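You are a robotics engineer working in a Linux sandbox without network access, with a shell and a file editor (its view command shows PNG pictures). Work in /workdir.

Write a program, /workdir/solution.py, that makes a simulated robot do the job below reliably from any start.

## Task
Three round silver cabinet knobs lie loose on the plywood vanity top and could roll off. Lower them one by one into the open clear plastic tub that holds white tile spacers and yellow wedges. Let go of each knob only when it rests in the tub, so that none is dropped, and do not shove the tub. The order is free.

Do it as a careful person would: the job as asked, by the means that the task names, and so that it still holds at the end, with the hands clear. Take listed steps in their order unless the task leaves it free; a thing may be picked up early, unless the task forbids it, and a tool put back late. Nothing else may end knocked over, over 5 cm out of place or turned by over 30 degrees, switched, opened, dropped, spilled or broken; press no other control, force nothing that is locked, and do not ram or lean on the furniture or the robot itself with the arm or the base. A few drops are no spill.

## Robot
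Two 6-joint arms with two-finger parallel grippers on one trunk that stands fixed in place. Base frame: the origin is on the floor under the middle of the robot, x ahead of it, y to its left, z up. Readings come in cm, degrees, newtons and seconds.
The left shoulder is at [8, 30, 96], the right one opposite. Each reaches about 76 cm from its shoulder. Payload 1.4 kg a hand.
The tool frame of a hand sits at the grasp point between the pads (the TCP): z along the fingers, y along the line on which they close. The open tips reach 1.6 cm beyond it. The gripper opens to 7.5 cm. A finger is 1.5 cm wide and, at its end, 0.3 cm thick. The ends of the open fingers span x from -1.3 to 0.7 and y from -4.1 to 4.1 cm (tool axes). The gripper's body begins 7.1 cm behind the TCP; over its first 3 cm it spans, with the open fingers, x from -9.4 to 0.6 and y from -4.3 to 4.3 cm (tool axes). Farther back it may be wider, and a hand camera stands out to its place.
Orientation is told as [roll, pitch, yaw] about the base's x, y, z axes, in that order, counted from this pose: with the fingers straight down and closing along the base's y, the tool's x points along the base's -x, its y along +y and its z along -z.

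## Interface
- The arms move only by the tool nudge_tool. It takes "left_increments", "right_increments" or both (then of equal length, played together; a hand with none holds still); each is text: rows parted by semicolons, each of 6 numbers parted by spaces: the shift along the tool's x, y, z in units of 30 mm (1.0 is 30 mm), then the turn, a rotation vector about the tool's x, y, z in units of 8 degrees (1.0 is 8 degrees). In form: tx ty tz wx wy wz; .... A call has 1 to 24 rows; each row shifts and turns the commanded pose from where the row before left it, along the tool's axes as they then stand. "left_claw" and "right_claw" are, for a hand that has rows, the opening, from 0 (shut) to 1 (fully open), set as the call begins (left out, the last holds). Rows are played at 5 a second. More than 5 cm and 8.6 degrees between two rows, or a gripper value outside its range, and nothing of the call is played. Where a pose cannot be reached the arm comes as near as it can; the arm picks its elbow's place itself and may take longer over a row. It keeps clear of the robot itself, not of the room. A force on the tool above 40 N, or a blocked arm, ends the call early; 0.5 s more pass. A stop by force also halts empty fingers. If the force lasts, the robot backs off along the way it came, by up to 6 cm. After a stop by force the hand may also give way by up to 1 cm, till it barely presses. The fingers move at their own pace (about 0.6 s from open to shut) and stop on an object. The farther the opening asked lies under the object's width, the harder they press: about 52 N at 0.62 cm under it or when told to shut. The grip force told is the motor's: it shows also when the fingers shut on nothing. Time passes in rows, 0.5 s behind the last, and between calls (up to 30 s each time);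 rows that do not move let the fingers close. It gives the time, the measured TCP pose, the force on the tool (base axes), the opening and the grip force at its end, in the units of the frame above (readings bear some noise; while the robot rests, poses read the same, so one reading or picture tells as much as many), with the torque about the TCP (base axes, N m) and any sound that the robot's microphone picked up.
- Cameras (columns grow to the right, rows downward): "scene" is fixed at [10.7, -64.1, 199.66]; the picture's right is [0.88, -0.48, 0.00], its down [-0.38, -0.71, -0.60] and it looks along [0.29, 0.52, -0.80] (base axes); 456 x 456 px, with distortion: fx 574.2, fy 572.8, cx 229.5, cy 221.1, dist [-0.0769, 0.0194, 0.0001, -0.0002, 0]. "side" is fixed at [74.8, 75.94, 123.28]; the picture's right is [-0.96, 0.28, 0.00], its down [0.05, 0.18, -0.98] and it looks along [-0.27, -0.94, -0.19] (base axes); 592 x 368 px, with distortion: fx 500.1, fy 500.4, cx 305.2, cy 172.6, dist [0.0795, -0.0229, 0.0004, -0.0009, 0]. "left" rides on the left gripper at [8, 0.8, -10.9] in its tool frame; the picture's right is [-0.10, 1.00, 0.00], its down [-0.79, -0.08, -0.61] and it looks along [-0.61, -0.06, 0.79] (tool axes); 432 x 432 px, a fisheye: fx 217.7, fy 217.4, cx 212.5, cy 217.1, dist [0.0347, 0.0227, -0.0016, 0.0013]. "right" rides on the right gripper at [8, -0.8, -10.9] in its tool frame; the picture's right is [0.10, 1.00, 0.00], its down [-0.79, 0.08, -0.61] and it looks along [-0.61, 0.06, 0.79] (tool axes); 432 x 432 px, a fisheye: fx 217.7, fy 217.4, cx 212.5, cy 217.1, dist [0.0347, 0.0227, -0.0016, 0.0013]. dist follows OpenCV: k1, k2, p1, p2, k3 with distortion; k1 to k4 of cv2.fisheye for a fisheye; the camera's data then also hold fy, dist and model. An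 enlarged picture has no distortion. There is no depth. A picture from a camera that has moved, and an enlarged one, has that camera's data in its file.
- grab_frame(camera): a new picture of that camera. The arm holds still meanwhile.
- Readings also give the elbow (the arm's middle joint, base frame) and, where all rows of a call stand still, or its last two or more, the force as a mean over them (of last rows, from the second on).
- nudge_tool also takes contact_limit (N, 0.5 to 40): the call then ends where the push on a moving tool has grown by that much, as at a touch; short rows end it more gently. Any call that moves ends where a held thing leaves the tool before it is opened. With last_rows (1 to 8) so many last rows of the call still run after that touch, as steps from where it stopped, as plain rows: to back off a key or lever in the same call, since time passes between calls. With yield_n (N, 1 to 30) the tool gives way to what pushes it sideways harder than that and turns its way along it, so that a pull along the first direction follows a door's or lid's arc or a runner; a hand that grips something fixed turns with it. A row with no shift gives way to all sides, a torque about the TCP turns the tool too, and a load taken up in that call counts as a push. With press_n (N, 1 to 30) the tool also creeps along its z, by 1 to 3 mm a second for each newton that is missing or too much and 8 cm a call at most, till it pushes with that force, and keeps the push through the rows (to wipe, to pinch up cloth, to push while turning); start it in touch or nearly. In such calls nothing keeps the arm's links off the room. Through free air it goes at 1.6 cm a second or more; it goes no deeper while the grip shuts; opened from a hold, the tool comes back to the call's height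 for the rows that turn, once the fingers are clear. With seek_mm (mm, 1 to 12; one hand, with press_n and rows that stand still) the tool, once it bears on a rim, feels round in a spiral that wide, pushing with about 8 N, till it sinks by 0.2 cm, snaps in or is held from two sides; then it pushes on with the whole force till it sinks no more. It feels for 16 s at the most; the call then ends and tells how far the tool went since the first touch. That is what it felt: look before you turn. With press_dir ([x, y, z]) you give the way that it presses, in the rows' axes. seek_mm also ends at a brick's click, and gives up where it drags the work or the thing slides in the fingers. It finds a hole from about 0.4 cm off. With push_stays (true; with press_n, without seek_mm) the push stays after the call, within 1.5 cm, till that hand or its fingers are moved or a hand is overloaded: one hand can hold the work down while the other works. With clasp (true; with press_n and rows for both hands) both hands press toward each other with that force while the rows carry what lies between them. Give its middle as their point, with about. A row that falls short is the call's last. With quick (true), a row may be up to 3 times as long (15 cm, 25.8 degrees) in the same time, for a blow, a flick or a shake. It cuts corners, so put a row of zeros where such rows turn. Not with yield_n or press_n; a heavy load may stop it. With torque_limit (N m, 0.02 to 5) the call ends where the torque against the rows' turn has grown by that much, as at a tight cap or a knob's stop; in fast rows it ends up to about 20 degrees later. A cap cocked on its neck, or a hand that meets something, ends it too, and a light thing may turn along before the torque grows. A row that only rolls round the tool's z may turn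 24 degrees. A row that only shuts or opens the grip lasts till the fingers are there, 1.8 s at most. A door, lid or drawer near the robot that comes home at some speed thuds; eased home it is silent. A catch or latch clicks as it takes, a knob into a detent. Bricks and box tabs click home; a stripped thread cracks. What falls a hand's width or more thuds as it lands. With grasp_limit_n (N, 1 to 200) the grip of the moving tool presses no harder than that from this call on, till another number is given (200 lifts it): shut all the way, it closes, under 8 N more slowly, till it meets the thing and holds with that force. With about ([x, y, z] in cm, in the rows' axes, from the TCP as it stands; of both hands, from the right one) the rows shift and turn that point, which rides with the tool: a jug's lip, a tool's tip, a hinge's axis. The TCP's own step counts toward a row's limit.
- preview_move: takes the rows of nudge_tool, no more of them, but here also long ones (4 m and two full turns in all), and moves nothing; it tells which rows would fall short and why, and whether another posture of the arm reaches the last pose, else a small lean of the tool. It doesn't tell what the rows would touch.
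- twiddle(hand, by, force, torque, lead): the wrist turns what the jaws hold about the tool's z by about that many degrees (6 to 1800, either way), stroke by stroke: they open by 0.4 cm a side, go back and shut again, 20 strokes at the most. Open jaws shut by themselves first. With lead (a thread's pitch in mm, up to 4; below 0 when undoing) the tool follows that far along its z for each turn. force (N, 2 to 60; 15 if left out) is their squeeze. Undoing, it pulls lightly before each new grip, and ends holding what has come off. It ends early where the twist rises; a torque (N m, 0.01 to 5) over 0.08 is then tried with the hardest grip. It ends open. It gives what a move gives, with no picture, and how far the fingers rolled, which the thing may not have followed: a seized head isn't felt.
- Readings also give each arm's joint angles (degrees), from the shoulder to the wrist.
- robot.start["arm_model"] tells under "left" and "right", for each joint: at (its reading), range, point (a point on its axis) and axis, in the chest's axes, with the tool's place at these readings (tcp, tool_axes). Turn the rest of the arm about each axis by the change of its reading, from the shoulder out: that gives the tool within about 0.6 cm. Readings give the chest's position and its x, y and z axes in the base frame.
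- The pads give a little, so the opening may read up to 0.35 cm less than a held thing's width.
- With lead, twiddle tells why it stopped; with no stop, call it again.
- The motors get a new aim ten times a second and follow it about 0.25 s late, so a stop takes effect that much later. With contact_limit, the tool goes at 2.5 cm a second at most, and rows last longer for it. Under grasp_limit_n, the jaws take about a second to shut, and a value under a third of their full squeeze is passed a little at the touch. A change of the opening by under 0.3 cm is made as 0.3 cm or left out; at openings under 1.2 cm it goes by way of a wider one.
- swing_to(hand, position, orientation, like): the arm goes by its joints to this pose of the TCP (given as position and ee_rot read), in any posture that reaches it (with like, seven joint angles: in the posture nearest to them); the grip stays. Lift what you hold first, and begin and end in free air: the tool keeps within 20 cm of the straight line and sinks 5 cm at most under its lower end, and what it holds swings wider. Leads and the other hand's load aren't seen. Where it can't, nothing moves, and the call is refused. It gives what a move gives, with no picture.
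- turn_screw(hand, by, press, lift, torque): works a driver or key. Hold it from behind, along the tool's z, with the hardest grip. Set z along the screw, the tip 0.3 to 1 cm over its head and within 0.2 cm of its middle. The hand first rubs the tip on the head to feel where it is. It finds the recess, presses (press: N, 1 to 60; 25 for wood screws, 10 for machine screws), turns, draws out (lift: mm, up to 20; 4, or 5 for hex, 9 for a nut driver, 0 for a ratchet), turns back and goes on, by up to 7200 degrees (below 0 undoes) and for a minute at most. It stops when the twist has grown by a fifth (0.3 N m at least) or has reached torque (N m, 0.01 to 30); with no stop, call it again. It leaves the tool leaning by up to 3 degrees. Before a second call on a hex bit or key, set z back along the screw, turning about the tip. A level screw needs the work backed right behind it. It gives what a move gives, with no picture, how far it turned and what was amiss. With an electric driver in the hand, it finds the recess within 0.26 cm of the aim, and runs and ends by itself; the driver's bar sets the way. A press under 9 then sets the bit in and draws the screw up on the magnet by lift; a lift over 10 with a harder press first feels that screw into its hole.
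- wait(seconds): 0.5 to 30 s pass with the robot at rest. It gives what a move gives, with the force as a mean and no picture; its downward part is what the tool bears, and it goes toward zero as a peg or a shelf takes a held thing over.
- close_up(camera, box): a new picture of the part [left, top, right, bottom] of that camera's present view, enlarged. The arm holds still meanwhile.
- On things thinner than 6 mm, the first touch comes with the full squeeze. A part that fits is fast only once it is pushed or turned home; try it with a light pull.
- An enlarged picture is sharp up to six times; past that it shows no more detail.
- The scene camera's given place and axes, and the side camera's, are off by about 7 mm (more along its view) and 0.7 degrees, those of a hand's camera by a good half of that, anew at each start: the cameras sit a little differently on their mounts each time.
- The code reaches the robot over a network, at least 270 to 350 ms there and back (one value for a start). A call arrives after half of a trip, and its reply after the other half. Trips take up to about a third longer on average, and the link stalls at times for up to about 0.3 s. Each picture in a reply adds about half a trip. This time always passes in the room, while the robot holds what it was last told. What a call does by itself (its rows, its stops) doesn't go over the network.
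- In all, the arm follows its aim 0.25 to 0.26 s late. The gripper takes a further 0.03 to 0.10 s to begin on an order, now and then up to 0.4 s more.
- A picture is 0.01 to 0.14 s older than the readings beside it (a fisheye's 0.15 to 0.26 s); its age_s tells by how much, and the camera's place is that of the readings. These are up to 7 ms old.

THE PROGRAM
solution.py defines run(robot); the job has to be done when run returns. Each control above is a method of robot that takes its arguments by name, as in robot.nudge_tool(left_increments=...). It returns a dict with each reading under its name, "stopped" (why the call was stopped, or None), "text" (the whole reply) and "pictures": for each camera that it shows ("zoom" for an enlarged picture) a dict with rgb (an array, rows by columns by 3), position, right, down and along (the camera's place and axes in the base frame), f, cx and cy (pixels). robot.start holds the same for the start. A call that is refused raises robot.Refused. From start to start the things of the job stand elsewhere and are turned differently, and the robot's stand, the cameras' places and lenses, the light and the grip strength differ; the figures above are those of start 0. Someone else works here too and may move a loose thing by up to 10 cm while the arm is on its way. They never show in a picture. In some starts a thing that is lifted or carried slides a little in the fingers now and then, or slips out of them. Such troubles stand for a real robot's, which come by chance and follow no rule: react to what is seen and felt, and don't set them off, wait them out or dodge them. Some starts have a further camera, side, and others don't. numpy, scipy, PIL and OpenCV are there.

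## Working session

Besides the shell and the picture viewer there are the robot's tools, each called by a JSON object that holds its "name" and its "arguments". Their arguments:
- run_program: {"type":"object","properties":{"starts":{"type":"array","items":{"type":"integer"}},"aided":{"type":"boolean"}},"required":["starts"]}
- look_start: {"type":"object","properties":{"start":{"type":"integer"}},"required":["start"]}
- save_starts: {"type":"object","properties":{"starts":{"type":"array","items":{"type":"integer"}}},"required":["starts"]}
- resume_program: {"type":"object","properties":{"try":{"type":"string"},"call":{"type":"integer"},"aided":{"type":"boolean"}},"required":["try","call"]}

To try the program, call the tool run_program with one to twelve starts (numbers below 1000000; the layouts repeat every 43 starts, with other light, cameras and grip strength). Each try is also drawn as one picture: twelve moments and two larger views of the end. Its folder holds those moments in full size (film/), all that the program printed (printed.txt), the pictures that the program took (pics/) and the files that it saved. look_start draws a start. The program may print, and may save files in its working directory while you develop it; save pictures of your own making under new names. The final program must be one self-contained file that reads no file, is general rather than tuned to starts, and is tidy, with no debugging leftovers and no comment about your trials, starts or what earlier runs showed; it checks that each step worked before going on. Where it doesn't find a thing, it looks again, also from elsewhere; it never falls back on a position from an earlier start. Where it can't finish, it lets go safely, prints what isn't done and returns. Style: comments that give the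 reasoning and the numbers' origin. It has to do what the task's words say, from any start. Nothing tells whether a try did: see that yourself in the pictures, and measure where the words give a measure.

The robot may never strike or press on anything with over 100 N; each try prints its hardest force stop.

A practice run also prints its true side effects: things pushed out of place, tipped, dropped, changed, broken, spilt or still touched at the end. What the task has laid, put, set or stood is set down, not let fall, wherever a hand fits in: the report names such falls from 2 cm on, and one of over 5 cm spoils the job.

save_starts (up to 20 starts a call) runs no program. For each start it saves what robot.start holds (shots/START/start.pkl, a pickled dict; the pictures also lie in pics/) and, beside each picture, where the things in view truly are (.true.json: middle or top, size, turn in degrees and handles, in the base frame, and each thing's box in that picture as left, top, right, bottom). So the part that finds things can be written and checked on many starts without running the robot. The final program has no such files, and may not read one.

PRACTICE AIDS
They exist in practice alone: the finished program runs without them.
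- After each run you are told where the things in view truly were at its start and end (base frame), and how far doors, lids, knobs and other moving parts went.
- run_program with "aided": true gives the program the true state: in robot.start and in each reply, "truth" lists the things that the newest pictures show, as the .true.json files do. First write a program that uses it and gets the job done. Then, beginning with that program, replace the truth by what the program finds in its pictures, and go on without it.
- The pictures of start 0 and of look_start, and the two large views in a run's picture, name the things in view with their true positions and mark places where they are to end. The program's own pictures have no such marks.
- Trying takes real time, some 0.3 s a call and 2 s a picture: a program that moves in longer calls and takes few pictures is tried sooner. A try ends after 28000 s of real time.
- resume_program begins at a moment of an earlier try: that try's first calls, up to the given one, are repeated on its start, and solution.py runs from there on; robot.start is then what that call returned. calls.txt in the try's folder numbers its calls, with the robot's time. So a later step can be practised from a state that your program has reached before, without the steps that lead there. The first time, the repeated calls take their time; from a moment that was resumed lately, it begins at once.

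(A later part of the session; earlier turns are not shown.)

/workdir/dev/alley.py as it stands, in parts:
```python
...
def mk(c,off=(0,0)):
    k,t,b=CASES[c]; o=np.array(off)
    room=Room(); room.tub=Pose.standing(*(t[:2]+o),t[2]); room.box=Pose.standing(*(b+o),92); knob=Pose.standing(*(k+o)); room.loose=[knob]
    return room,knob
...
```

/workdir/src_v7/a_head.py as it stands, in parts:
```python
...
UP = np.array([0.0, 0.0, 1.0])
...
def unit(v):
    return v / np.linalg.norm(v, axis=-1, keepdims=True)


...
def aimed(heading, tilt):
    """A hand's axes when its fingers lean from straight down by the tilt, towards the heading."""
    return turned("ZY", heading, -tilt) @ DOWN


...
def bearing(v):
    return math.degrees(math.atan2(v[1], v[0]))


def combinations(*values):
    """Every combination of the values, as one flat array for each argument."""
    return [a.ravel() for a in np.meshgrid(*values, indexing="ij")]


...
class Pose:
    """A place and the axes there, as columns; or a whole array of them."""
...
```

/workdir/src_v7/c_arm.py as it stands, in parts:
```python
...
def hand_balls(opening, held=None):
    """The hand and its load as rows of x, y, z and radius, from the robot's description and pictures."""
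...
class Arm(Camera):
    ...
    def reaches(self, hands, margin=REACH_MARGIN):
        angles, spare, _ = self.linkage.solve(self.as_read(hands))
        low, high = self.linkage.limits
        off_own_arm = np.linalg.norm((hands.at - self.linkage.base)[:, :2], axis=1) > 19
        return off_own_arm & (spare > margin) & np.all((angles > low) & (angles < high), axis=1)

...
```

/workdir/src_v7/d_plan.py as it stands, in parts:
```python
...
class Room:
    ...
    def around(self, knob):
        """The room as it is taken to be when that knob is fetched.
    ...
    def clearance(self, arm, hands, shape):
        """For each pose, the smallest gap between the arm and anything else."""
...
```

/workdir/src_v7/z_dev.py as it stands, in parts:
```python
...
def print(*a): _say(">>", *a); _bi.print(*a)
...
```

```bash
cd /workdir && cat dev/alley.py dev/alley2.py dev/alley3.py; cat dev/pl.sh; cat src/z_dev.py; cat dev/ed.py; cat dev/rel.py; ls runs | tail -12
```

```text
from lib import *
note=lambda *a:None
start=pickle.load(open('/workdir/shots/0/start.pkl','rb'))
class Rb: pass
rb=Rb(); rb.start=start
arms=[Arm(rb,n) for n in ('left','right')]
CASES={32:((55.0,-4.3),(61.2,6.5,90),(48.5,-14.7)),34:((57.0,-9.8),(61.5,0.7,-90),(48.5,-19.7)),22:((61.0,-12.1),(63.8,1.7,107),(53.5,-24.7))}
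def mk(c,off=(0,0)):
    k,t,b=CASES[c]; o=np.array(off)
    room=Room(); room.tub=Pose.standing(*(t[:2]+o),t[2]); room.box=Pose.standing(*(b+o),92); knob=Pose.standing(*(k+o)); room.loose=[knob]
    return room,knob
if __name__=='__main__':
  for c in CASES:
    for off in ((0,0),(0,-2)):
        room,knob=mk(c,off)
        for arm in arms:
            p=plan_pick(arm,room,knob); z=p.hand.axes[:,2]
            turn,tilt=combinations(np.arange(-90,91,2.5),np.arange(10,70,1.25))
            H=grip_pose(knob,aimed(bearing(knob.at-arm.linkage.base)+turn,tilt)); ok=arm.reaches(H)
            g=np.where(ok,room.around(knob).clearance(arm,H,hand_balls(PICK_OPENING)),-9); b=g.argmax(); zb=H.axes[b,:,2]
            print(c,off,arm.name,'score %.2f h%.0f t%.0f'%(p.score,bearing(z),np.degrees(np.arccos(-z[2]))),'| best static gap %.2f h%.0f t%.0f'%(g[b],bearing(zb),tilt[b]))
from alley import *
def parts(room,arm,hand,shape):
    P,r=arm.balls(Pose.stack([hand]),shape); out=[]
    for name in ('tub','box'):
        rm=copy.copy(room)
        if name=='tub': rm.box=room.box.moved(np.array([0,-100,0]))
        else: rm.tub=room.tub.moved(np.array([0,100,0]))
        gs=[]
        class A:
            def __init__(s,i): s.i=i
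            def balls(s,h,sh): return P[:,s.i:s.i+1],r[s.i:s.i+1]
        gs=[rm.clearance(A(i),None,None)[0] for i in range(len(r))]
        i=int(np.argmin(gs)); out.append('%s %.2f at %s r%.1f'%(name,gs[i],hand.local(P[0,i]).round(1),r[i]))
    return out
for c in (32,34):
    room,knob=mk(c); rm=room.around(knob)
    for arm in arms:
      for op,up,rolls in ((4.6,0,[0]),(4.0,0,[0]),(2.8,1.5,[0]),(2.8,1.5,[-20,-10,0,10,20]),(0,0.5,[0]),(0,0.5,[-40,-20,0,20,40,60,90,-60,-90])):
        turn,tilt,roll=combinations(np.arange(-90,91,3.75),np.arange(10,70,2.5),rolls)
        ax=aimed(bearing(knob.at-arm.linkage.base)+turn,tilt)@turned('Z',roll)
        H=Pose(np.tile(knob.at+up*UP,(len(ax),1)),ax); ok=arm.reaches(H)
        g=np.where(ok,rm.clearance(arm,H,hand_balls(op)),-9); b=g.argmax()
        print(c,arm.name,op,up,'gap %.2f h%.0f t%.0f roll %d'%(g[b],bearing(ax[b,:,2]),tilt[b],roll[b]),*parts(rm,arm,H[b],hand_balls(op)))
from alley import *
room,knob=mk(34)
print('y\\x ',' '.join('%5d'%x for x in range(45,66,2)))
for y in np.arange(-8.8,-16,-1.0):
    row=[]
    for x in range(45,66,2):
        k=Pose.standing(x,y); room.loose=[k]
        if room.off_box(k.at)<1.6 or room.off_tub(k.at)<0.3: row.append('    #'); continue
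        s=[plan_pick(a,room,k).score for a in arms]
        row.append('%4.1f%s'%(max(s),'LR'[int(np.argmax(s))]) if np.isfinite(max(s)) else '    .')
    print('%5.1f'%y,' '.join(row))
for c in (32,34):
    room,knob=mk(c); rm=room.around(knob)
    for op,up in ((4.6,0),(3.9,0.8),(3.6,1.2),(3.3,1.6),(3.0,2.0),(2.4,1.6)):
      out=[]
      for arm in arms:
        turn,tilt=combinations(np.arange(-90,91,3.75),np.arange(10,70,2.5))
        ax=aimed(bearing(knob.at-arm.linkage.base)+turn,tilt)
        H=Pose(np.tile(knob.at+up*UP,(len(ax),1)),ax); ok=arm.reaches(H)
        g=np.where(ok,rm.clearance(arm,H,hand_balls(op)),-9); b=g.argmax()
        out.append('%s gap %.2f h%.0f t%.0f'%(arm.name,g[b],bearing(ax[b,:,2]),tilt[b]))
      print(c,op,up,*out)
#!/bin/sh
# compact log: truth only when it changes; no candidates unless asked
python - "$@" <<'P'
import sys,re,glob
d=sorted(glob.glob('/workdir/runs/*'+sys.argv[1]))[-1]; skip=sys.argv[2].split(',') if len(sys.argv)>2 else ['candidate','option']
last=set(); n=''
for l in open(d+'/notes.txt'):
    l=l.rstrip()
    m=re.match(r'#(\d+) (scene|left|right|None)(.*)',l)
    if m:
        n=m.group(1); items=re.findall(r"\('(...)', \[(.*?)\], (.*?)\)",m.group(3)); new=[i for i in items if i not in last]
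        last|=set(items)
        if new: print('  TRUE',' '.join('%s[%s]%s'%i for i in new))
        continue
    if 'TEXT' in l and ' None ["' in l and 'out of reach' not in l and 'sound' not in l and l.count('"')<=2 and "joints allow" in l and l.rstrip().endswith(']"]'): continue
    w=l.split()
    if w and w[0] in skip: continue
    print(n,re.sub(r' +',' ',l)[:210])
P


import pickle as _pickle, traceback as _tb, time as _time, builtins as _bi
np.set_printoptions(precision=2, suppress=True, linewidth=200)
_LOG = []
_TXT = open("notes.txt", "w")
def _say(*a): _bi.print(*a, file=_TXT, flush=True)
def print(*a): _say(">>", *a); _bi.print(*a)
def _fmt(a):
    if isinstance(a, Pose):
        z = a.axes[:, 2]
        if z[2] > 0.9: return "<%s yaw%.0f ax%s>" % (a.at, bearing(a.axes[:, 0]), np.degrees(z[:2]).round(1))
        return "<%s h%.0f t%.1f>" % (a.at, bearing(z), math.degrees(math.acos(np.clip(-z[2], -1, 1))))
    if isinstance(a, (float, np.floating)): return "%.2f" % a
    return str(a)
def note(*args):
    _LOG.append(("note", args[0], [(a.at.copy(), a.axes.copy()) if isinstance(a, Pose) else a for a in args[1:]]))
    _say("   ", *map(_fmt, args))
class _Spy:
    def __init__(self, robot):
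        self._r, self.start, self.Refused, self.n = robot, robot.start, robot.Refused, 0
        _LOG.append(("start", {}, robot.start))
    def __getattr__(self, name):
        def call(**kw):
            r = getattr(self._r, name)(**kw); self.n += 1
            _LOG.append((name, kw, r))
            if r.get("pictures") and "truth" in r:
                _say("#%d" % self.n, kw.get("camera"), [(t["name"][:3], t["centre"], t.get("tilt") if "knob" in t["name"] else t.get("yaw")) for t in r["truth"] if "knob" in t["name"] or "tub" in t["name"]])
            elif r.get("pictures"): _say("#%d" % self.n, kw.get("camera"))
            odd = [l for l in r["text"].split("\n") if not l.startswith(("left_", "right_", "chest", "clock", "left joints allow", "right joints allow")) and l.strip()]
            if name == "nudge_tool" and (odd or r.get("stopped")): _say("#%d" % self.n, "TEXT", r.get("clock"), r.get("stopped"), odd)
            return r
        return call
_run = run
def run(robot):
    try: _run(_Spy(robot))
    except Exception: print("CRASH", _tb.format_exc())
    finally: _pickle.dump(_LOG, open("log.pkl", "wb"))
def sub(p,old,new):
    p='/workdir/src/'+p; s=open(p).read(); assert s.count(old)==1,(p,old,s.count(old)); open(p,'w').write(s.replace(old,new))
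def between(p,a,b,new):
    p='/workdir/src/'+p; s=open(p).read(); assert s.count(a)==1,(a,s.count(a)); i=s.index(a); j=s.index(b,i) if b else len(s); open(p,'w').write(s[:i]+new+s[j:])
A,B,C,D,E='a_head.py','b_vision.py','c_arm.py','d_plan.py','e_job.py'
import numpy as np
from scipy.spatial.transform import Rotation as R
HAND='left'
def show(robot,tag,s):
    T={}
    for cam in ('scene',HAND,'side'):
        try: r=robot.grab_frame(camera=cam)
        except Exception: continue
        for t in r['truth']:
            if 'wedge' in t['name'] or ('knob' in t['name'] and t['centre'][2]>91.5): T[(t['name'][-5:],*np.round(t['centre'],0))]=(t['centre'],t['tilt'])
    print(tag,s[HAND+'_position'],s[HAND+'_ee_rot'][1],'|',' '.join('%s%s%s'%(k[0][0],*v) for k,v in sorted(T.items())))
def go(robot,s,ups,**kw):
    A=R.from_euler('xyz',s[HAND+'_ee_rot'],degrees=True).as_matrix()@np.diag([-1,1,-1])
    rows=';'.join('%.4f %.4f %.4f 0 0 0'%tuple(A[2]*u/3) for u in ups)
    if 'claw' in kw: kw[HAND+'_claw']=kw.pop('claw')
    return robot.nudge_tool(**{HAND+'_increments':rows},**kw)
def run(robot):
    s=robot.start
    STEPS
054_start244
054_start245
055_start31
055_start32
055_start33
055_start34
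055_start35
055_start36
056_start32
057_start32
058_start32
059_start32
```

```bash
cd /workdir && cat src/b_vision.py
```

```text
# ---------------------------------------------------------------------------------------- pictures


class View:
    """A camera at a pose, with the picture that it took there."""

    def __init__(self, picture, pose=None):
        self.picture = picture
        self.rgb = np.asarray(picture["rgb"], np.float32)
        self.size = np.array(self.rgb.shape[1::-1])
        axes = np.transpose([picture[name] for name in ("right", "down", "along")])
        self.pose = pose or Pose(picture["position"], Rotation.from_matrix(axes).as_matrix())
        self.focal = np.array([picture["f"], picture.get("fy", picture["f"])])
        self.centre = np.array([picture["cx"], picture["cy"]])
        self.fisheye = picture.get("model") == "fisheye"
        # Only the radial terms count: the tangential ones move no pixel by a tenth of its width.
        dist = picture.get("dist")
        self.dist = [0] * 4 if dist is None else list(dist[:4]) if self.fisheye else [dist[0], dist[1], dist[4], 0]

    def stretch(self, radius):
        return np.polyval(self.dist[::-1] + [1], np.minimum(radius, 1.5) ** 2)

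    def project(self, points):
        c = self.pose.local(points)
        aside = np.hypot(c[..., 0], c[..., 1]) + 1e-9
        radius = np.arctan2(aside, c[..., 2]) if self.fisheye else aside / np.maximum(c[..., 2], 1e-3)
        return self.centre + self.focal * c[..., :2] * (radius * self.stretch(radius) / aside)[..., None]

    def rays(self, pixels):
        d = (pixels - self.centre) / self.focal
        seen = radius = np.linalg.norm(d, axis=-1) + 1e-9
        for _ in range(8):
            radius = seen / self.stretch(radius)
        angle = radius if self.fisheye else np.arctan(radius)
        ray = np.concatenate([d * (np.sin(angle) / seen)[..., None], np.cos(angle)[..., None]], axis=-1)
        return ray @ self.pose.axes.T

    def shows(self, pixels):
        inside = np.all((pixels > 2) & (pixels < self.size - 3), axis=-1)
        if self.fisheye:  # its corners are black
            inside &= np.linalg.norm(pixels - self.centre, axis=-1) < 1.12 * self.focal[0]
        return inside

    def scale(self, point):
        """Pixels per cm at that point."""
        across = 0.5 * unit(np.cross(point - self.pose.at, self.pose.axes[:, 1]))
        return float(np.linalg.norm(self.project(point + across) - self.project(point - across)))

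    def tints(self):
        """Redness, warmth and light. As logarithms of ratios the first two ignore shade and exposure."""
        r, g, b = np.moveaxis(np.log(cv2.GaussianBlur(self.rgb, (0, 0), 0.6) + 10), -1, 0)
        return r - g, g - b, g

    def yellow(self, low=0.1, high=1.0):
        # Before scaling: wood -0.15, white 0, the cloth 0.4, wedges 1.1 and about 0.5 where they shine.
        redness, warmth, _ = self.tints()
        return np.clip((warmth - 1.5 * redness - low) / (high - low), 0, 1) * np.clip((redness + 0.1) / 0.1, 0, 1)

    def green(self):
        # The lid has a redness of -0.1 to -0.35 and a warmth of 0.4; blue things have less warmth.
        redness, warmth, _ = self.tints()
        return np.clip(np.minimum(0.02 - redness, warmth - 0.05) / 0.15, 0, 1)

    def from_above(self, image, level):
        """The image laid out on a level over the work area, and which of its cells are in view."""
        pixels = self.project(np.dstack([GRID, np.full(GRID.shape[:2], level)]))
        seen = self.shows(pixels)
        return sample(image, np.where(seen[..., None], pixels, -5)), seen


CELL = 0.25
GRID = np.stack(np.meshgrid(*[np.arange(low, high, CELL) for low, high in WORK_AREA], indexing="ij"), axis=-1)


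def sample(image, pixels):
    maps = pixels.astype(np.float32).reshape(-1, pixels.shape[-2], 2)
    return cv2.remap(image, maps, None, cv2.INTER_LINEAR).reshape(pixels.shape[:-1] + image.shape[2:])


def contrast(plan, stencil, turn=0.0):
    """For each cell: the plan's mean over a stencil's inside, less its mean over the surround."""
    span = np.arange(-9, 9.01, CELL)
    xy = np.stack(np.meshgrid(span, span, indexing="ij"), axis=-1) @ turned("Z", turn)[:2, :2]
    inside, around = stencil(xy)
    kernel = inside / inside.sum() - around / around.sum()
    return cv2.filter2D(plan, -1, kernel, borderType=cv2.BORDER_CONSTANT)


def best_match(plan, stencil):
    """Where, and turned how, a stencil that is alike after half a turn fits best; and how well."""
    turns = np.arange(0, 180, 5)
    scores = np.array([contrast(plan, stencil, turn) for turn in turns])
    k, i, j = np.unravel_index(scores.argmax(), scores.shape)
    return Pose.standing(*GRID[i, j], turns[k]), scores.max()


class Edges:
    """How sharply an image changes across a given direction, softly limited to 0..1.

    With one channel the image has to fall in that direction; with more, any change counts."""

    def __init__(self, image, blur, weak):
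        image = cv2.GaussianBlur(np.atleast_3d(image), (0, 0), blur)
        self.slopes = [np.atleast_3d(cv2.Sobel(image, -1, *order, scale=blur / 8)) for order in ((1, 0), (0, 1))]
        self.weak = weak

    def across(self, pixels, normals):
        """The change across the direction, and the change along the edge."""
        gx, gy = (sample(slope, pixels) for slope in self.slopes)
        nx, ny = normals[..., :1].astype(np.float32), normals[..., 1:].astype(np.float32)
        across, along = gx * nx + gy * ny, gx * ny - gy * nx
        if across.shape[-1] == 1:
            return np.maximum(-across[..., 0], 0), np.abs(along[..., 0])
        return np.linalg.norm(across, axis=-1), np.linalg.norm(along, axis=-1)


def by_score(match):
    return match[1]


class Shape:
    """A rigid thing that is found by laying its outline on a picture's edges."""

    middle = np.zeros(3)
    weak = 1.0  # an edge of this slope counts half

    def __init__(self, view):
        self.view = view
        self.image = self.feature()

    def feature(self):
        """The image in which the thing has edges."""
        raise NotImplementedError

    def outline(self, eye):
        """Edge points seen from that eye and their tangents, in own coordinates."""
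        raise NotImplementedError

    def drawn(self, pose):
        """The outline's points in the room and in the picture, and its normals in the picture."""
        points, tangents = self.outline(pose.local(self.view.pose.at))
        pixels = self.view.project(pose.place(points))
        along = unit(self.view.project(pose.place(points + 0.02 * tangents)) - pixels)
        return pose.place(points), pixels, np.c_[-along[:, 1], along[:, 0]]

    def agreement(self, edges, pixels, normals):
        """0 to 1 for each point of an outline: whether it lies on an edge that runs its way."""
        across, along = edges.across(pixels, normals)
        return np.maximum(across - along, 0) / (across + self.weak)

    def score(self, pose):
        """The agreement in the outline's weakest directions; a straight edge or a corner lacks some."""
        _, pixels, normals = self.drawn(pose)
        edges = Edges(self.image, max(1.0, 0.05 * self.view.scale(pose.place(self.middle))), self.weak)
        sectors = (np.degrees(np.arctan2(normals[:, 1], normals[:, 0])) // 30 % 6).astype(int)
        sums = np.bincount(sectors, self.agreement(edges, pixels, normals), 6)
        return float(np.sort(sums / np.maximum(np.bincount(sectors, minlength=6), 1))[:3].mean())

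    def search(self, poses, reach, ranges=(1.0,)):
        """The poses, best first, each slid across the view by up to reach and tried at several ranges."""
        eye = self.view.pose.at
        scale = self.view.scale(poses[0].place(self.middle))
        edges = Edges(self.image, max(1.0, 0.06 * scale), self.weak)
        steps = np.arange(-reach * scale, reach * scale, max(1.0, 0.07 * scale))
        shifts = np.stack(combinations(steps, steps), axis=-1)

        def slid(pose, share):
            middle = eye + share * (pose.place(self.middle) - eye)
            trial = pose.moved(middle - pose.place(self.middle))
            _, pixels, normals = self.drawn(trial)
            scores = self.agreement(edges, pixels + shifts[:, None], normals).mean(axis=1)
            ray = self.view.rays(self.view.project(middle) + shifts[scores.argmax()])
            return trial.moved(eye + ray * np.linalg.norm(middle - eye) - middle), scores.max()

        trials = [max((slid(pose, share) for share in ranges), key=by_score) for pose in poses]
        return [pose for pose, _ in sorted(trials, key=by_score, reverse=True)]

    def fit(self, pose, reaches, shift, tilt, turn):
        """Refine the pose on edges that lie within ever shorter reach of the outline.

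        shift, tilt and turn say how far the given pose may be off. Also gives the share of the
        outline in view that ends on an edge."""
        scale = self.view.scale(pose.place(self.middle))
        # Neighbouring points share their errors, so each counts as if it were 0.15 cm off.
        prior = np.diag((0.15 * scale / np.r_[[shift] * 3, np.radians([tilt, tilt, turn])]) ** 2)
        total = np.zeros(6)
        for reach in reaches:
            span = max(1.5, reach * scale)
            edges = Edges(self.image, max(0.8, 0.025 * scale, 0.15 * span), self.weak)
            points, pixels, normals = self.drawn(pose)
            steps = np.linspace(-span, span, 25)
            slope, _ = edges.across(pixels[:, None] + steps[:, None] * normals[:, None], normals[:, None])
            peak = np.argmax(slope * np.exp(-((steps / span) ** 2)), axis=1)
            crest = (np.abs(steps - steps[peak, None]) <= max(1.0, span / 11)) * slope**4 + 1e-15
            offsets = crest @ steps / crest.sum(axis=1)
            strength = slope[np.arange(len(peak)), peak]
            strength = strength / (strength + self.weak) * self.view.shows(pixels)

            middle = pose.place(self.middle)
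            motions = list(SQUARE) + [np.cross(axis, points - middle) for axis in pose.axes.T]
            jacobian = np.transpose([dot(self.view.project(points + m / 1e3) - pixels, normals) * 1e3 for m in motions])
            step = np.zeros(6)
            for tolerance in (0.5, 0.5, 0.25, 0.25, 0.25):
                weights = strength / (1 + ((offsets - jacobian @ step) / max(0.5, tolerance * span)) ** 2)
                weighted = jacobian.T * weights
                step = np.linalg.solve(weighted @ jacobian + prior, weighted @ offsets - prior @ total)
            total += step
            pose = pose.turned_about(middle, spun(pose.axes @ step[3:])).moved(step[:3])
        on_edge = np.abs(offsets - jacobian @ step) < max(0.8, 0.5 * span)
        return pose, float(np.mean(strength * on_edge) / max(self.view.shows(pixels).mean(), 0.6))


class KnobShape(Shape):
    middle = KNOB_MIDDLE
    weak = 2.0

    def feature(self):
        # The metal mirrors its surroundings, so neither the colour nor the sign of an edge is known.
        return cv2.cvtColor(self.view.rgb / 255, cv2.COLOR_RGB2Lab) * np.float32([1, 1.5, 1.5])

    def outline(self, eye):
        sight = unit(eye - self.middle)
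        profile = np.vstack([(0, 0), KNOB_PROFILE, (0, KNOB_PROFILE[-1, 1])])
        facets = np.diff(profile, axis=0)
        facing = math.atan2(sight[1], sight[0])
        points, tangents = [], []
        for k, (radius, height) in enumerate(KNOB_PROFILE):
            angle = facing + 0.05 + np.linspace(-np.pi, np.pi, int(20 * radius) + 8, endpoint=False)
            out = np.c_[np.cos(angle), np.sin(angle), 0 * angle]
            below, above = (dz * out @ sight - dr * sight[2] > 0 for dr, dz in facets[k : k + 2])
            # Rings 2 and 4 are soft bends, which show only as part of the silhouette.
            shown = below ^ above if k in (2, 4) else below | above
            points.append(radius * out[shown] + height * UP)
            tangents.append(np.cross(UP, out[shown]))
        for start, (dr, dz) in zip(KNOB_PROFILE[1:-1], facets[2:-1]):
            cosine = dr * sight[2] / (dz * math.hypot(*sight[:2]) + 1e-9)
            if abs(cosine) < 0.95:
                count = int(math.hypot(dr, dz) / 0.18)
                radius, height = (start + np.outer((np.arange(count) + 0.5) / count, (dr, dz))).T
                for angle in facing + np.array([1, -1]) * math.acos(cosine):
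                    out = np.array([math.cos(angle), math.sin(angle), 0])
                    points.append(np.outer(radius, out) + np.outer(height, UP))
                    tangents.append(np.tile(unit(dr * out + dz * UP), (count, 1)))
        points, tangents = np.vstack(points), np.vstack(tangents)
        ray = points[:, None] + np.arange(0.1, 3.5, 0.1)[:, None] * sight
        solid = np.interp(ray[..., 2], KNOB_PROFILE[:, 1], KNOB_PROFILE[:, 0], left=0, right=0)
        clear = np.all(np.hypot(ray[..., 0], ray[..., 1]) > solid - 0.02, axis=1)
        return points[clear], tangents[clear]


class FingerShape(Shape):
    """The last 2 cm of the wide open fingers, in the hand's frame."""

    middle = np.array([-0.7, 0.0, -1.0])
    weak = 0.15

    def feature(self):
        return -np.log(self.view.rgb.max(axis=2) + 12)

    def outline(self, eye):
        lines = [  # from, to and the number of points, counted from the tip's inner corner
            ((-1.12, 0, 0), (-2.5, 0, -1.55), 10),
            ((0.16, 0.57, -2), (0, 0.3, 0), 10),
            ((0, 0.23, 0), (0, 0.12, 0), 6),
        ]
        points, tangents = [], []
        for side in (1, -1):
            for start, end, count in lines:
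                start, end = ((np.array(p) + [0, WIDEST / 2, 0]) * [1, side, 1] for p in (start, end))
                points.append(start + np.outer((np.arange(count) + 0.5) / count, end - start))
                tangents.append(np.tile(side * unit(end - start), (count, 1)))
        return np.vstack(points), np.vstack(tangents)


def wedge_poses():
    return [Pose([x, y, SPACER_TOP], turned("Z", turn)) for x, y, turn in WEDGES]


def wedge_thickness(x):
    return np.interp(x, [-WEDGE_HALF[0], WEDGE_HALF[0]], WEDGE_ENDS)


def fill_height(points):
    """The height of the tub's contents under the points, all in the tub's frame."""
    height = np.full(points.shape[:-1], SPACER_TOP)
    for wedge in wedge_poses():
        local = wedge.local(points)
        height += np.all(np.abs(local[..., :2]) < WEDGE_HALF, axis=-1) * wedge_thickness(local[..., 0])
    return height


def in_line(eye, points, knobs):
    """Whether the rays from the eye through the points meet one of the knobs."""
    misses = [np.linalg.norm(np.cross(knob.place(KNOB_MIDDLE) - eye, unit(points - eye)), axis=-1) for knob in knobs]
    return np.min(misses, axis=0, initial=np.inf) < KNOB_RADIUS


class TubShape(Shape):
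    """The clear tub hardly shows, so it is found by the silhouette of the yellow wedges in it."""

    middle = np.array([0.0, 0.0, SPACER_TOP + 0.7])
    weak = 0.06

    def __init__(self, view, knobs):
        super().__init__(view)
        self.knobs = knobs  # in the tub's frame; they hide some of the outline

    def feature(self):
        # With the scale ending below the wedges' palest parts, gloss and the tub's wall shift no edge.
        return self.view.yellow(-0.1, 0.4)

    @staticmethod
    def stencil(xy):
        block = rounded_rectangle(xy, np.array([4.5, 5.75]), 0)
        stripes = np.abs((xy[..., 1] + 1.2) % 2.4 - 1.2) < WEDGE_HALF[1]
        return (block < 0) & stripes, ((block > 0.4) & (block < 2.2)) | ((block < 0) & ~stripes)

    @staticmethod
    def covered(eye, points):
        """Whether the rays from the eye through the points meet a wedge."""
        slope = (WEDGE_ENDS[1] - WEDGE_ENDS[0]) / (2 * WEDGE_HALF[0])
        faces = np.array([(1, 0, 0), (-1, 0, 0), (0, 1, 0), (0, -1, 0), (0, 0, -1), (-slope, 0, 1)])
        levels = np.r_[np.repeat(WEDGE_HALF, 2), 0, np.mean(WEDGE_ENDS)]
        hit = np.zeros(len(points), bool)
        for wedge in wedge_poses():
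            closing = (points - eye) @ wedge.axes @ faces.T + 1e-12
            crossing = (levels - faces @ wedge.local(eye)) / closing
            hit |= np.where(closing < 0, crossing, 0).max(axis=1) < np.where(closing > 0, crossing, np.inf).min(axis=1)
        return hit

    def outline(self, eye):
        top = np.array([(-1, -1), (1, -1), (1, 1), (-1, 1)]) * WEDGE_HALF
        corners = np.r_[np.c_[top, np.zeros(4)], np.c_[top, wedge_thickness(top[:, 0])]]
        pairs = [pair for k in range(4) for pair in ((k, (k + 1) % 4), (4 + k, 4 + (k + 1) % 4), (k, 4 + k))]
        points, tangents = [], []
        for wedge in wedge_poses():
            for start, end in wedge.place(corners)[np.array(pairs)]:
                # The short ends alone fix the place along the wedges, so they get more points per cm.
                count = min(14, int(np.linalg.norm(end - start) / 0.3))
                points.append(start + np.outer((np.arange(count) + 0.5) / max(count, 1), end - start))
                tangents.append(np.tile(unit(end - start), (count, 1)))
        points, tangents = np.vstack(points), np.vstack(tangents)
        aside = unit(np.cross(points - eye, tangents))
        left, right = (self.covered(eye, points + s * 0.03 * aside) for s in (1, -1))
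        # Gaps under 0.2 cm wide blur away.
        outward = np.where(right, 1, -1)[:, None]
        keep = (left ^ right) & ~self.covered(eye, points + 0.2 * outward * aside) & ~in_line(eye, points, self.knobs)
        return points[keep], (outward * tangents)[keep]

    def overlap(self, pose):
        """0 to 1: how far the wedges at that pose coincide with the yellow, in a box a little wider than the tub."""
        pixels = np.stack(combinations(*[np.arange(2.0, size, 4) for size in self.view.size]), axis=-1)
        eye, rays = pose.local(self.view.pose.at), self.view.rays(pixels) @ pose.axes
        enter, leave = np.sort((np.array([[(-8, -9, 0.5)], [(8, 9, 4.5)]]) - eye) / rays, axis=0)
        counts = (enter.max(axis=1) < leave.min(axis=1)) & self.view.shows(pixels)
        counts &= ~in_line(eye, eye + rays, self.knobs)
        wedge, yellow = self.covered(eye, eye + rays), sample(self.image, pixels[None])[0] > 0.5
        return np.sum(counts & wedge & yellow) / max(np.sum(counts & (wedge | yellow)), 1)


def stands(thing):
    return thing.axes[2, 2] > 0.5


def resting(seen):
    """The nearest pose in which a thing rests on the vanity: upright, or a knob that has toppled."""
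    if stands(seen):
        return Pose.standing(*seen.at[:2], bearing(seen.axes[:, 0]))
    slant = min(KNOB_SLANTS[1:], key=lambda slant: abs(math.cos(math.radians(slant)) - seen.axes[2, 2]))
    return toppled(seen, bearing(seen.axes[:, 2]), slant)


def toppled(knob, heading, slant):
    """The knob turned about its middle, and set on the vanity."""
    axes = turned("ZY", heading, slant)
    knob = Pose(knob.place(KNOB_MIDDLE) - axes @ KNOB_MIDDLE, axes)
    return knob.moved(UP * (TOP - lowest_point(knob)))


def lowest_point(knobs):
    """The height of the lowest point of knobs in any attitude."""
    upright = knobs.axes[..., 2, 2, None]
    rings = KNOB_PROFILE[:, 1] * upright - KNOB_PROFILE[:, 0] * np.sqrt(np.maximum(1 - upright**2, 0))
    return knobs.at[..., 2] + rings.min(axis=-1)


def on_vanity(view, seen, middle):
    """A far thing's range is better told by the vanity's height than by its size in the picture."""
    ray = seen.place(middle) - view.pose.at
    return resting(seen.moved(ray * (resting(seen).place(middle) - seen.place(middle))[2] / ray[2]))


def match_knob(view, guesses, reach, ranges=(1.0,)):
    """The knob within reach of one of the guesses in a close-up, and the quality of the match."""
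    shape = KnobShape(view)

    def refined(start):
        knob, _ = shape.fit(start, (0.3, 0.2, 0.12, 0.08, 0.08), shift=1, tilt=6, turn=0.01)
        return knob, shape.score(knob)

    # The search is coarse in range, so a guess that is already good may end better without it.
    best = max(map(refined, shape.search(guesses, reach, ranges)[:4] + guesses[:1]), key=by_score)
    return max(best, refined(best[0]), key=by_score)


def attitudes(knob):
    """A knob at the same place on the vanity, in all the ways that it can rest."""
    on_face, on_side, on_stem = KNOB_SLANTS
    ways = [(0, on_face), (0, on_stem)] + [(heading, on_side) for heading in range(0, 360, 10)]
    return [toppled(knob, *way) for way in ways]


def match_tub(view, guesses, knobs, tilt):
    """The tub, with these knobs in it, near one of the guesses; and the quality of the match."""
    shape = TubShape(view, knobs)

    def refined(start, reaches=(1.2, 0.8, 0.5, 0.3, 0.2, 0.15)):
        tub, on_edge = shape.fit(start, reaches, shift=2, tilt=tilt, turn=10)
        # Edges alone also fit one wedge further on; but then a whole wedge is left over.
        return tub, on_edge * shape.overlap(tub)

    # The wedges repeat every 2.4 cm, so the fit also sets out from half and whole steps aside.
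    steps = [(0, 0), (0, -1.2), (0, 1.2), (0, -2.4), (0, 2.4), (-1.2, 0), (1.2, 0)]
    fits = [refined(guess @ Pose([x, y, 0], SQUARE)) for guess in guesses for x, y in steps]
    return max(*fits, refined(guesses[0], (0.4, 0.3, 0.2, 0.15)), key=by_score)


def guess_tub(view, known):
    """The tub roughly, by its block of wedges, in each quarter turn that is near the one known."""
    plan, _ = view.from_above(view.yellow(), TOP + TubShape.middle[2])
    tub, score = best_match(plan, TubShape.stencil)
    if score < 0.2:  # the wedges score 0.3 to 0.75, the yellow cloth up to 0.13
        return []
    turns = [tub @ Pose(np.zeros(3), turned("Z", turn)) for turn in (0, 90, 180, 270)]
    return [tub for tub in turns if known is None or tub.angle_to(known) <= 91]


def tub_stayed(view, tub):
    """Whether wedges show within the tub's rim and none outside it, however they are shifted or hidden."""
    plan, _ = view.from_above(view.yellow(), TOP + TubShape.middle[2])
    beyond = rounded_rectangle((GRID - tub.at[:2]) @ tub.axes[:2, :2], TUB_HALF, TUB_CORNER)
    area = (plan > 0.6) * CELL**2
    note("stayed", area[beyond < 0].sum(), area[(beyond > 0) & (beyond < 10)].sum())
    # They cover 85 square cm, and a move by 2.5 cm puts about 4 of them beyond the rim.
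    return area[beyond < 0].sum() > 3 and area[(beyond > 0) & (beyond < 10)].sum() < 1.5


def find_box(view):
    """The screw box, by the green frame of its lid."""

    def stencil(xy):
        d = rounded_rectangle(xy, BOX_HALF, 0)
        return (d < 0) & (d > -0.9), ((d > 1) & (d < 2.5)) | ((d < -1.8) & (d > -3))

    plan, _ = view.from_above(view.green(), TOP + BOX_HEIGHT)
    return best_match(plan, stencil)


def knob_candidates(view):
    """Places where a knob-sized blob differs from the wood around it, likeliest first."""

    def stencil(xy):
        r = np.linalg.norm(xy, axis=-1)
        return r < 1.4, (r > 2.3) & (r < 3.3)

    plan, seen = view.from_above(np.dstack(view.tints()), TOP + KNOB_MIDDLE[2])
    redness, warmth, light = np.moveaxis(plan, -1, 0)
    wood = np.float32((redness > 0.2) & (warmth > 0.15) & (warmth < 0.7) & (light > 4.3))
    nearby = cv2.GaussianBlur(wood, (0, 0), 3 / CELL)
    ground = cv2.GaussianBlur(plan * wood[..., None], (0, 0), 3 / CELL) / (nearby[..., None] + 1e-6)
    # The metal is about 0.2 less tinted than the wood, or darker.
    odd = np.clip(np.linalg.norm(np.maximum(ground - plan, 0) / np.float32([0.2, 0.2, 0.8]), axis=-1), 0, 1)
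    # Its highlights tell a knob from the corner of a big, evenly dark or white thing.
    window = (int(2 / CELL),) * 2
    sparkle = np.sqrt(np.maximum(cv2.blur(light**2, window) - cv2.blur(light, window) ** 2, 0))
    score = contrast(odd, stencil) * np.clip(sparkle / 0.35, 0.3, 1) * (nearby > 0.2) * seen
    peaks = (score == maximum_filter(score, int(3 / CELL))) & (score > 0.2)
    return [Pose.standing(x, y) for x, y in GRID[peaks][np.argsort(-score[peaks])]]
```

```bash
cd /workdir && cat dev/c6.py; grep -E "lower|stowed" runs/054_start244/notes.txt | cut -c1-150; grep -E "lower|stowed" runs/054_start245/notes.txt | cut -c1-150
```

```text
"""every logged release (runs >= 030): true spot in the tub frame, heading in the tub frame, how far it sank, wedge shift"""
import sys; sys.path.insert(0,'/workdir/dev')
from lib import *
rows=[]
for d in sorted(glob.glob('/workdir/runs/0*')):
    if int(os.path.basename(d)[:3])<30 or not os.path.exists(d+'/log.pkl'): continue
    try: L=pickle.load(open(d+'/log.pkl','rb'))
    except Exception: continue
    P=None; heldk=None; drop=None; pend=None; lowers=[]; n=0; scq=None; last=None
    for e in L:
        if e[0]=='note':
            if e[1]=='drop': drop=e[2]; lowers=[]
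            if e[1]=='lower': lowers.append(e[2])
            if e[1]=='stowed' and P is not None and heldk is not None and lowers:
                pend=dict(run=os.path.basename(d),n=n,plan=drop[0],hand=drop[1],held=heldk,lowers=lowers,P=P); n+=1
            if e[1]=='look' and pend:
                pend['after']=last; rows.append(pend); pend=None
            if e[1]=='tub' and rows and rows[-1]['run']==os.path.basename(d) and 'q' not in rows[-1] and e[2][0]=='scene': rows[-1]['q']=e[2][2]
            continue
        T=e[-1].get('truth') or []
        tt=[t for t in T if 'tub' in t['name']]
        if tt: P=Pose.standing(*tt[0]['centre'][:2],tt[0]['yaw'])
        if P is None or not e[-1].get('pictures'): continue
        K=[(P.local(np.array(t['centre'])),t['tilt']) for t in T if 'knob' in t['name']]
        K=[k for k in K if np.all(np.abs(k[0][:2])<7)]
        hi=[k for k in K if k[0][2]>5.2]
        if hi: heldk=hi[0]
        if pend is not None or True:
            if K and heldk is not None and not hi:
                last=min(K,key=lambda k:np.linalg.norm((k[0]-heldk[0])[:2]))
out=[]
for r in rows:
    h=r['hand']; 
    try: z=r['P'].axes.T@h[1][:,2]
    except Exception: continue
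    head=np.degrees(np.arctan2(z[1],z[0]))
    a=r['after']
    out.append((r['run'],r['n'],r['plan'][0],r['plan'][1],r['held'][0][0],r['held'][0][1],r['held'][1],head,a[0][2],a[1],r['lowers'][-1][2],r['lowers'][-1][3],r.get('q',np.nan)))
pickle.dump(out,open('/workdir/dev/c6.pkl','wb'))
print(len(out))
for o in out:
    if o[8]<3.55 or o[9]>30 or o[12]<0.3: print('%s %d plan %.1f %.1f true %.1f %.1f t%d head %4d -> z %.1f t%d gap %.2f creep %.2f q %.2f'%o)
    lower [63.46 -5.39 96.45] [ 0.17 -0.13 -0.38] 3.21 0.00
    lower [63.5  -5.4  95.74] [ 0.15 -0.11 -0.67] 2.52 -0.00
    lower [63.46 -5.34 94.26] [ 0.2  -0.16 -0.03] 1.07 -0.00
    lower [63.52 -5.41 94.22] [ 0.14 -0.09 -0.34] 1.03 0.00
    lower [63.43 -5.43 93.51] [ 0.23 -0.08  0.02] 0.33 -0.08
    lower [63.49 -5.43 93.46] [ 0.17 -0.08 -0.13] 0.28 -0.03
    lower [63.48 -5.43 93.26] [ 0.17 -0.08 -0.13] 0.08 -0.03
    lower [63.46 -5.39 93.1 ] [ 0.19 -0.12 -0.16] -0.08 -0.01
    lower [63.62 -5.35 93.12] [ 0.02 -0.16 -0.39] -0.06 0.13
    stowed <[63.73 -5.25 92.94] yaw-15 ax[-3.7 -3.2]> <[63.24 -5.21 93.13] yaw0 ax[ 2.2 -6.1]> 0.57
    lower [67.65 -6.69 96.3 ] [ 0.12 -0.14 -0.39] 3.20 0.00
    lower [67.54 -6.73 95.11] [ 0.25 -0.09 -0.2 ] 2.03 -0.07
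    lower [67.53 -6.68 94.4 ] [ 0.27 -0.14 -0.16] 1.33 -0.01
    lower [67.62 -6.62 93.95] [ 0.18 -0.2  -0.15] 0.88 0.05
    lower [67.67 -6.62 93.79] [ 0.13 -0.2  -0.3 ] 0.73 0.05
    lower [67.58 -6.66 93.57] [ 0.22 -0.15 -0.31] 0.52 -0.02
    lower [67.59 -6.62 93.48] [ 0.21 -0.19 -0.42] 0.43 0.00
    lower [67.56 -6.66 93.22] [ 0.24 -0.16 -0.37] 0.18 -0.02
    lower [67.58 -6.63 93.12] [ 0.22 -0.19 -0.47] 0.08 0.00
    lower [67.68 -6.57 92.85] [ 0.11 -0.26 -0.4 ] -0.19 0.11
    stowed <[67.8  -6.54 92.63] yaw-25 ax[-10.5  -1.8]> <[67.51 -6.72 92.88] yaw0 ax[-2.8  1.3]> 0.61
    lower [64.14 -9.25 95.64] [ 0.19 -0.08 -0.04] 2.88 0.00
    lower [64.2  -9.18 95.16] [ 0.15 -0.15 -0.52] 2.41 0.03
    lower [64.06 -9.26 93.99] [ 0.3  -0.07 -0.16] 1.26 -0.10
    lower [64.23 -9.21 93.9 ] [ 0.13 -0.12 -0.49] 1.17 0.04
    lower [64.48 -9.12 92.65] [-0.14 -0.22  0.38] -0.08 0.29
    stowed <[64.45 -9.13 92.5 ] yaw-17 ax[ 0.4 -1.4]> <[64.24 -9.21 92.93] yaw-0 ax[-1.9  4. ]> 0.48
    lower [64.36  3.55 96.06] [ 0.31 -0.12 -0.52] 3.23 0.00
    lower [64.49  3.4  95.1 ] [ 0.17  0.03 -0.56] 2.29 0.09
    lower [64.47  3.4  94.21] [ 0.18  0.04 -0.43] 1.41 0.00
    lower [64.4   3.44 93.48] [ 0.24  0.01 -0.17] 0.70 -0.03
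    lower [64.4   3.43 93.47] [ 0.23  0.02 -0.4 ] 0.69 0.00
    lower [64.4   3.51 93.22] [ 0.21 -0.06 -0.37] 0.44 -0.00
    lower [64.39  3.42 93.1 ] [ 0.21  0.03 -0.45] 0.32 0.02
    lower [64.49  3.45 93.13] [ 0.11  0.01 -0.68] 0.35 0.10
    lower [64.37  3.49 92.82] [ 0.21 -0.02 -0.58] 0.06 0.00
    lower [64.44  3.48 92.55] [ 0.14 -0.01 -0.51] -0.21 0.07
    stowed <[64.56  3.45 92.42] yaw68 ax[-4.3  0.7]> <[64.15  3.72 92.5 ] yaw-0 ax[-6.5 -2.8]> 0.66
    lower [60.39  1.55 96.26] [ 0.29 -0.01 -0.57] 3.16 0.00
    lower [60.41  1.55 95.05] [ 0.27  0.   -0.36] 1.97 0.01
    lower [60.4   1.56 94.46] [ 0.27 -0.01 -0.43] 1.40 0.00
    lower [60.37  1.56 94.02] [ 0.28  0.   -0.45] 0.96 -0.00
    lower [60.37  1.57 93.49] [ 0.28  0.   -0.25] 0.45 0.00
    lower [60.38  1.54 93.52] [ 0.26  0.03 -0.48] 0.48 0.03
    lower [60.4   1.52 93.04] [ 0.22  0.06 -0.2 ] -0.00 0.08
    lower [60.37  1.52 93.05] [ 0.25  0.06 -0.4 ] 0.01 0.06
    lower [60.41  1.55 93.01] [ 0.2   0.03 -0.56] -0.03 0.07
    lower [60.57  1.49 93.02] [ 0.03  0.09 -0.78] -0.02 0.22
    stowed <[60.76  1.33 92.9 ] yaw-11 ax[-1.3  0.9]> <[60.65  1.29 92.88] yaw-0 ax[1.6 7.1]> 0.64
    lower [60.65  5.58 97.32] [ 0.24 -0.22 -0.22] 4.42 0.00
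    lower [60.83  5.49 96.55] [ 0.09 -0.13 -0.45] 3.66 0.09
    lower [60.68  5.49 95.57] [ 0.23 -0.13 -0.48] 2.71 0.00
    lower [60.65  5.52 94.69] [ 0.25 -0.15 -0.49] 1.84 -0.01
    lower [60.64  5.52 93.77] [ 0.24 -0.14 -0.19] 0.94 0.00
    lower [60.7   5.49 93.8 ] [ 0.17 -0.11 -0.53] 0.97 0.07
    lower [60.65  5.49 93.6 ] [ 0.21 -0.1  -0.66] 0.78 0.03
    lower [60.62  5.53 93.34] [ 0.22 -0.14 -0.66] 0.52 0.00
    lower [60.62  5.57 92.85] [ 0.21 -0.17 -0.37] 0.03 0.00
    lower [60.7   5.52 92.76] [ 0.13 -0.12 -0.47] -0.06 0.10
    stowed <[60.83  5.5  92.59] yaw-2 ax[ 0.2 -0.4]> <[60.64  5.71 92.62] yaw0 ax[ 0.7 -6.9]> 0.57
```

```bash
cd /workdir && for r in 056 057 058 059; do echo == $r; cat runs/${r}_start32/printed.txt | cut -c1-330; tail -8 runs/${r}_start32/calls.txt | cut -c1-200; done
```

```text
== 056
tcp [63.61, 6.91, 93.55] [2.6, -45.4, -4.6] 2.84 [4.5, -3.0, 2.2]
 wedge [58.8, 6.1, 92.2] 0;  wedge [61.2, 6.5, 92.2] 0;  wedge [63.8, 6.8, 92.2] 0;  wedge [66.1, 6.1, 92.2] 0; ic tub [61.2, 6.5, 93.5] 0; t knob [49.7, 12.7, 90.8] 0; t knob [55.0, -4.3, 90.8] 0; t knob [63.7, 6.6, 93.8] 7; 
58 88.7 s nudge_tool
59 89.8 s nudge_tool
60 90.9 s nudge_tool
61 92.0 s nudge_tool
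62 93.1 s nudge_tool
63 93.4 s grab_frame
64 93.9 s grab_frame
65 94.4 s grab_frame
== 057
tcp [63.79, 6.82, 93.48] [2.3, -46.0, -4.4] 3.84 [3.4, -2.3, 1.3]
 wedge [58.8, 6.1, 92.2] 0;  wedge [61.1, 6.5, 92.3] 4;  wedge [63.6, 6.7, 92.2] 6;  wedge [66.2, 6.0, 92.4] 11; ic tub [61.2, 6.5, 93.5] 0; t knob [49.7, 12.7, 90.8] 0; t knob [55.0, -4.3, 90.8] 0; t knob [63.8, 6.6, 93.6] 9; 
59 89.8 s nudge_tool
60 90.9 s nudge_tool
61 92.0 s nudge_tool
62 93.1 s nudge_tool
63 94.5 s nudge_tool
64 95.0 s grab_frame
65 95.4 s grab_frame
66 96.0 s grab_frame
== 058
open [63.8, 6.83, 93.48] -46.0 |  [63.8, 6.6, 93.6]9 w[58.8, 6.1, 92.2]0 w[61.1, 6.5, 92.3]4 w[63.6, 6.7, 92.2]6 w[66.2, 6.0, 92.4]11
wait [63.8, 6.84, 93.47] -46.0 |  [63.9, 6.6, 93.6]9 w[58.8, 6.1, 92.2]0 w[61.0, 6.5, 92.3]10 w[63.6, 6.7, 92.1]6 w[66.2, 5.9, 92.4]11
up1.5 [63.65, 6.96, 94.88] -45.5 |  [63.6, 6.6, 93.6]7 w[58.8, 6.1, 92.2]0 w[61.1, 6.5, 92.2]0 w[63.5, 6.7, 92.2]0 w[66.4, 5.9, 92.2]0
up [63.3, 7.08, 95.26] -43.1 |  [63.6, 6.6, 93.6]7 w[58.8, 6.1, 92.2]0 w[61.1, 6.5, 92.2]0 w[63.5, 6.7, 92.2]0 w[66.4, 5.9, 92.2]0
71 102.9 s nudge_tool
72 103.3 s grab_frame
73 103.8 s grab_frame
74 104.2 s grab_frame
75 105.8 s nudge_tool
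76 106.1 s grab_frame
77 106.6 s grab_frame
78 107.1 s grab_frame
== 059
ease [63.42, 7.02, 93.59] -44.7 |  [63.4, 6.7, 93.8]7 w[58.8, 6.1, 92.2]0 w[61.2, 6.5, 92.2]0 w[63.8, 6.8, 92.2]0 w[66.1, 6.1, 92.2]0
open [63.49, 6.99, 93.93] -45.0 |  [63.6, 7.0, 93.6]7 w[58.8, 6.1, 92.2]0 w[60.9, 6.5, 92.2]0 w[63.8, 6.9, 92.2]0 w[66.1, 6.1, 92.2]0
up1.5 [63.6, 6.91, 95.58] -45.4 |  [63.6, 7.0, 93.6]7 w[58.8, 6.1, 92.2]0 w[60.9, 6.5, 92.2]0 w[63.8, 6.9, 92.2]0 w[66.1, 6.1, 92.2]0
67 97.4 s nudge_tool
68 97.8 s grab_frame
69 98.3 s grab_frame
70 98.8 s grab_frame
71 100.4 s nudge_tool
72 100.7 s grab_frame
73 101.2 s grab_frame
74 101.6 s grab_frame
```

```bash
cd /workdir/dev && cat > alley4.py <<'E'
from alley import *
def beyond(w,z0,tilt,hull=True):
    z=np.linspace(z0,2.5,30); r=np.interp(z,[0,0.4,2.5],[1.35,1.58,0.79])
    x=np.sqrt(np.maximum(r**2-(w/2)**2,0)); ok=r>w/2
    return np.max((x[ok]+(z[ok]-z0)*np.tan(np.radians(tilt+5))[:,None]),axis=1)
for c in (32,34):
    room,knob=mk(c); rm=room.around(knob)
    for op,up in ((1.2,0.3),(1.2,0.8),(1.2,1.4),(2.0,0.3),(2.0,0.8),(2.0,1.4),(2.4,0.3),(2.4,0.8)):
      out=[]
      for arm in arms:
        turn,tilt=combinations(np.arange(-90,91,3.75),np.arange(10,70,2.5))
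        ax=aimed(bearing(knob.at-arm.linkage.base)+turn,tilt)
        b0=beyond(op,up,tilt)+0.5
        H=Pose(knob.at+up*UP+b0[:,None]*unit(ax[:,:,2]*[1,1,0]),ax); ok=arm.reaches(H)
        g=np.where(ok,rm.clearance(arm,H,hand_balls(op)),-9); b=g.argmax()
        out.append('%s gap %.2f h%.0f t%.0f beyond %.1f'%(arm.name,g[b],bearing(ax[b,:,2]),tilt[b],b0[b]))
      print(c,op,up,*out)
E
OMP_NUM_THREADS=1 python alley4.py; OMP_NUM_THREADS=1 python alley3.py; ls ../runs | head -12; grep -il "stem" ../runs/00*/printed.txt | head
```

```text
32 1.2 0.3 left gap 0.16 h-5 t45 beyond 3.6 right gap 0.70 h1 t35 beyond 2.9
32 1.2 0.8 left gap 0.65 h-9 t42 beyond 2.9 right gap 0.83 h-6 t40 beyond 2.7
32 1.2 1.4 left gap 1.15 h-9 t42 beyond 2.2 right gap 1.14 h-10 t42 beyond 2.2
32 2.0 0.3 left gap 0.54 h-9 t48 beyond 2.8 right gap 0.82 h-6 t50 beyond 3.0
32 2.0 0.8 left gap 0.98 h-9 t42 beyond 1.9 right gap 1.06 h-10 t40 beyond 1.8
32 2.0 1.4 left gap 1.31 h-16 t45 beyond 1.3 right gap 1.35 h-17 t45 beyond 1.3
32 2.4 0.3 left gap 0.84 h-13 t50 beyond 2.2 right gap 1.02 h-6 t42 beyond 1.9
32 2.4 0.8 left gap 1.19 h-13 t48 beyond 1.5 right gap 1.25 h-14 t48 beyond 1.5
34 1.2 0.3 left gap -1.60 h-60 t60 beyond 5.7 right gap 0.33 h-5 t32 beyond 2.7
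34 1.2 0.8 left gap -0.93 h-38 t52 beyond 3.7 right gap 0.58 h3 t30 beyond 2.2
34 1.2 1.4 left gap -0.07 h-42 t52 beyond 2.7 right gap 0.75 h3 t30 beyond 1.8
34 2.0 0.3 left gap -0.79 h-45 t55 beyond 3.5 right gap 0.35 h7 t35 beyond 2.1
34 2.0 0.8 left gap -0.14 h-8 t55 beyond 2.6 right gap 0.58 h3 t30 beyond 1.6
34 2.0 1.4 left gap 0.54 h-8 t55 beyond 1.5 right gap 0.75 h-8 t48 beyond 1.4
34 2.4 0.3 left gap -0.21 h-8 t55 beyond 2.5 right gap 0.25 h7 t32 beyond 1.7
34 2.4 0.8 left gap 0.20 h-12 t55 beyond 1.7 right gap 0.52 h-5 t50 beyond 1.5
y\x     45    47    49    51    53    55    57    59    61    63    65
 -8.8  2.4L  2.3L  1.7L  1.0L -0.3R     .     .     .     .     .     .
 -9.8  2.4L  1.9L  1.2L  0.6L -0.0L -0.5R     .     .     .     .     .
-10.8  2.1L  1.6L  0.7L  0.5L -0.7L -0.6L -0.7L     . -0.6R     .     .
-11.8  1.5L  1.1L  0.5L -0.7L     .     .     .     . -0.1R -0.3R -0.4R
-12.8  1.2L  0.5L -0.2L     .     .     .     .     .  0.1R  0.1R -0.4R
-13.8     #     #     #     #     #     .     .     . -0.1R -0.2R     .
-14.8     #     #     #     #     #     .     .     .  0.1R -0.0R -0.6R
-15.8     #     #     #     #     #     .     . -0.8R  0.4R  0.2R -0.2R
32 4.6 0 left gap 0.71 h-20 t35 right gap 0.72 h-21 t38
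32 3.9 0.8 left gap 1.07 h-24 t38 right gap 1.09 h-21 t35
32 3.6 1.2 left gap 1.12 h-24 t40 right gap 1.16 h-25 t40
32 3.3 1.6 left gap 1.30 h-20 t38 right gap 1.34 h-21 t38
32 3.0 2.0 left gap 1.42 h-20 t38 right gap 1.35 h-25 t45
32 2.4 1.6 left gap 1.56 h-28 t48 right gap 1.50 h-21 t38
34 4.6 0 left gap 0.00 h-23 t52 right gap 0.13 h-12 t35
34 3.9 0.8 left gap 0.18 h-19 t48 right gap 0.32 h-16 t40
34 3.6 1.2 left gap 0.38 h-19 t50 right gap 0.47 h-16 t42
34 3.3 1.6 left gap 0.57 h-15 t50 right gap 0.74 h-12 t40
34 3.0 2.0 left gap 0.68 h-15 t50 right gap 0.80 h-12 t42
34 2.4 1.6 left gap 1.00 h-15 t50 right gap 1.07 h-16 t48
002_start0
003_start0
004_start0
005_start1
005_start18
006_start1
006_start2
006_start3
007_start1
007_start18
007_start2
007_start3
```

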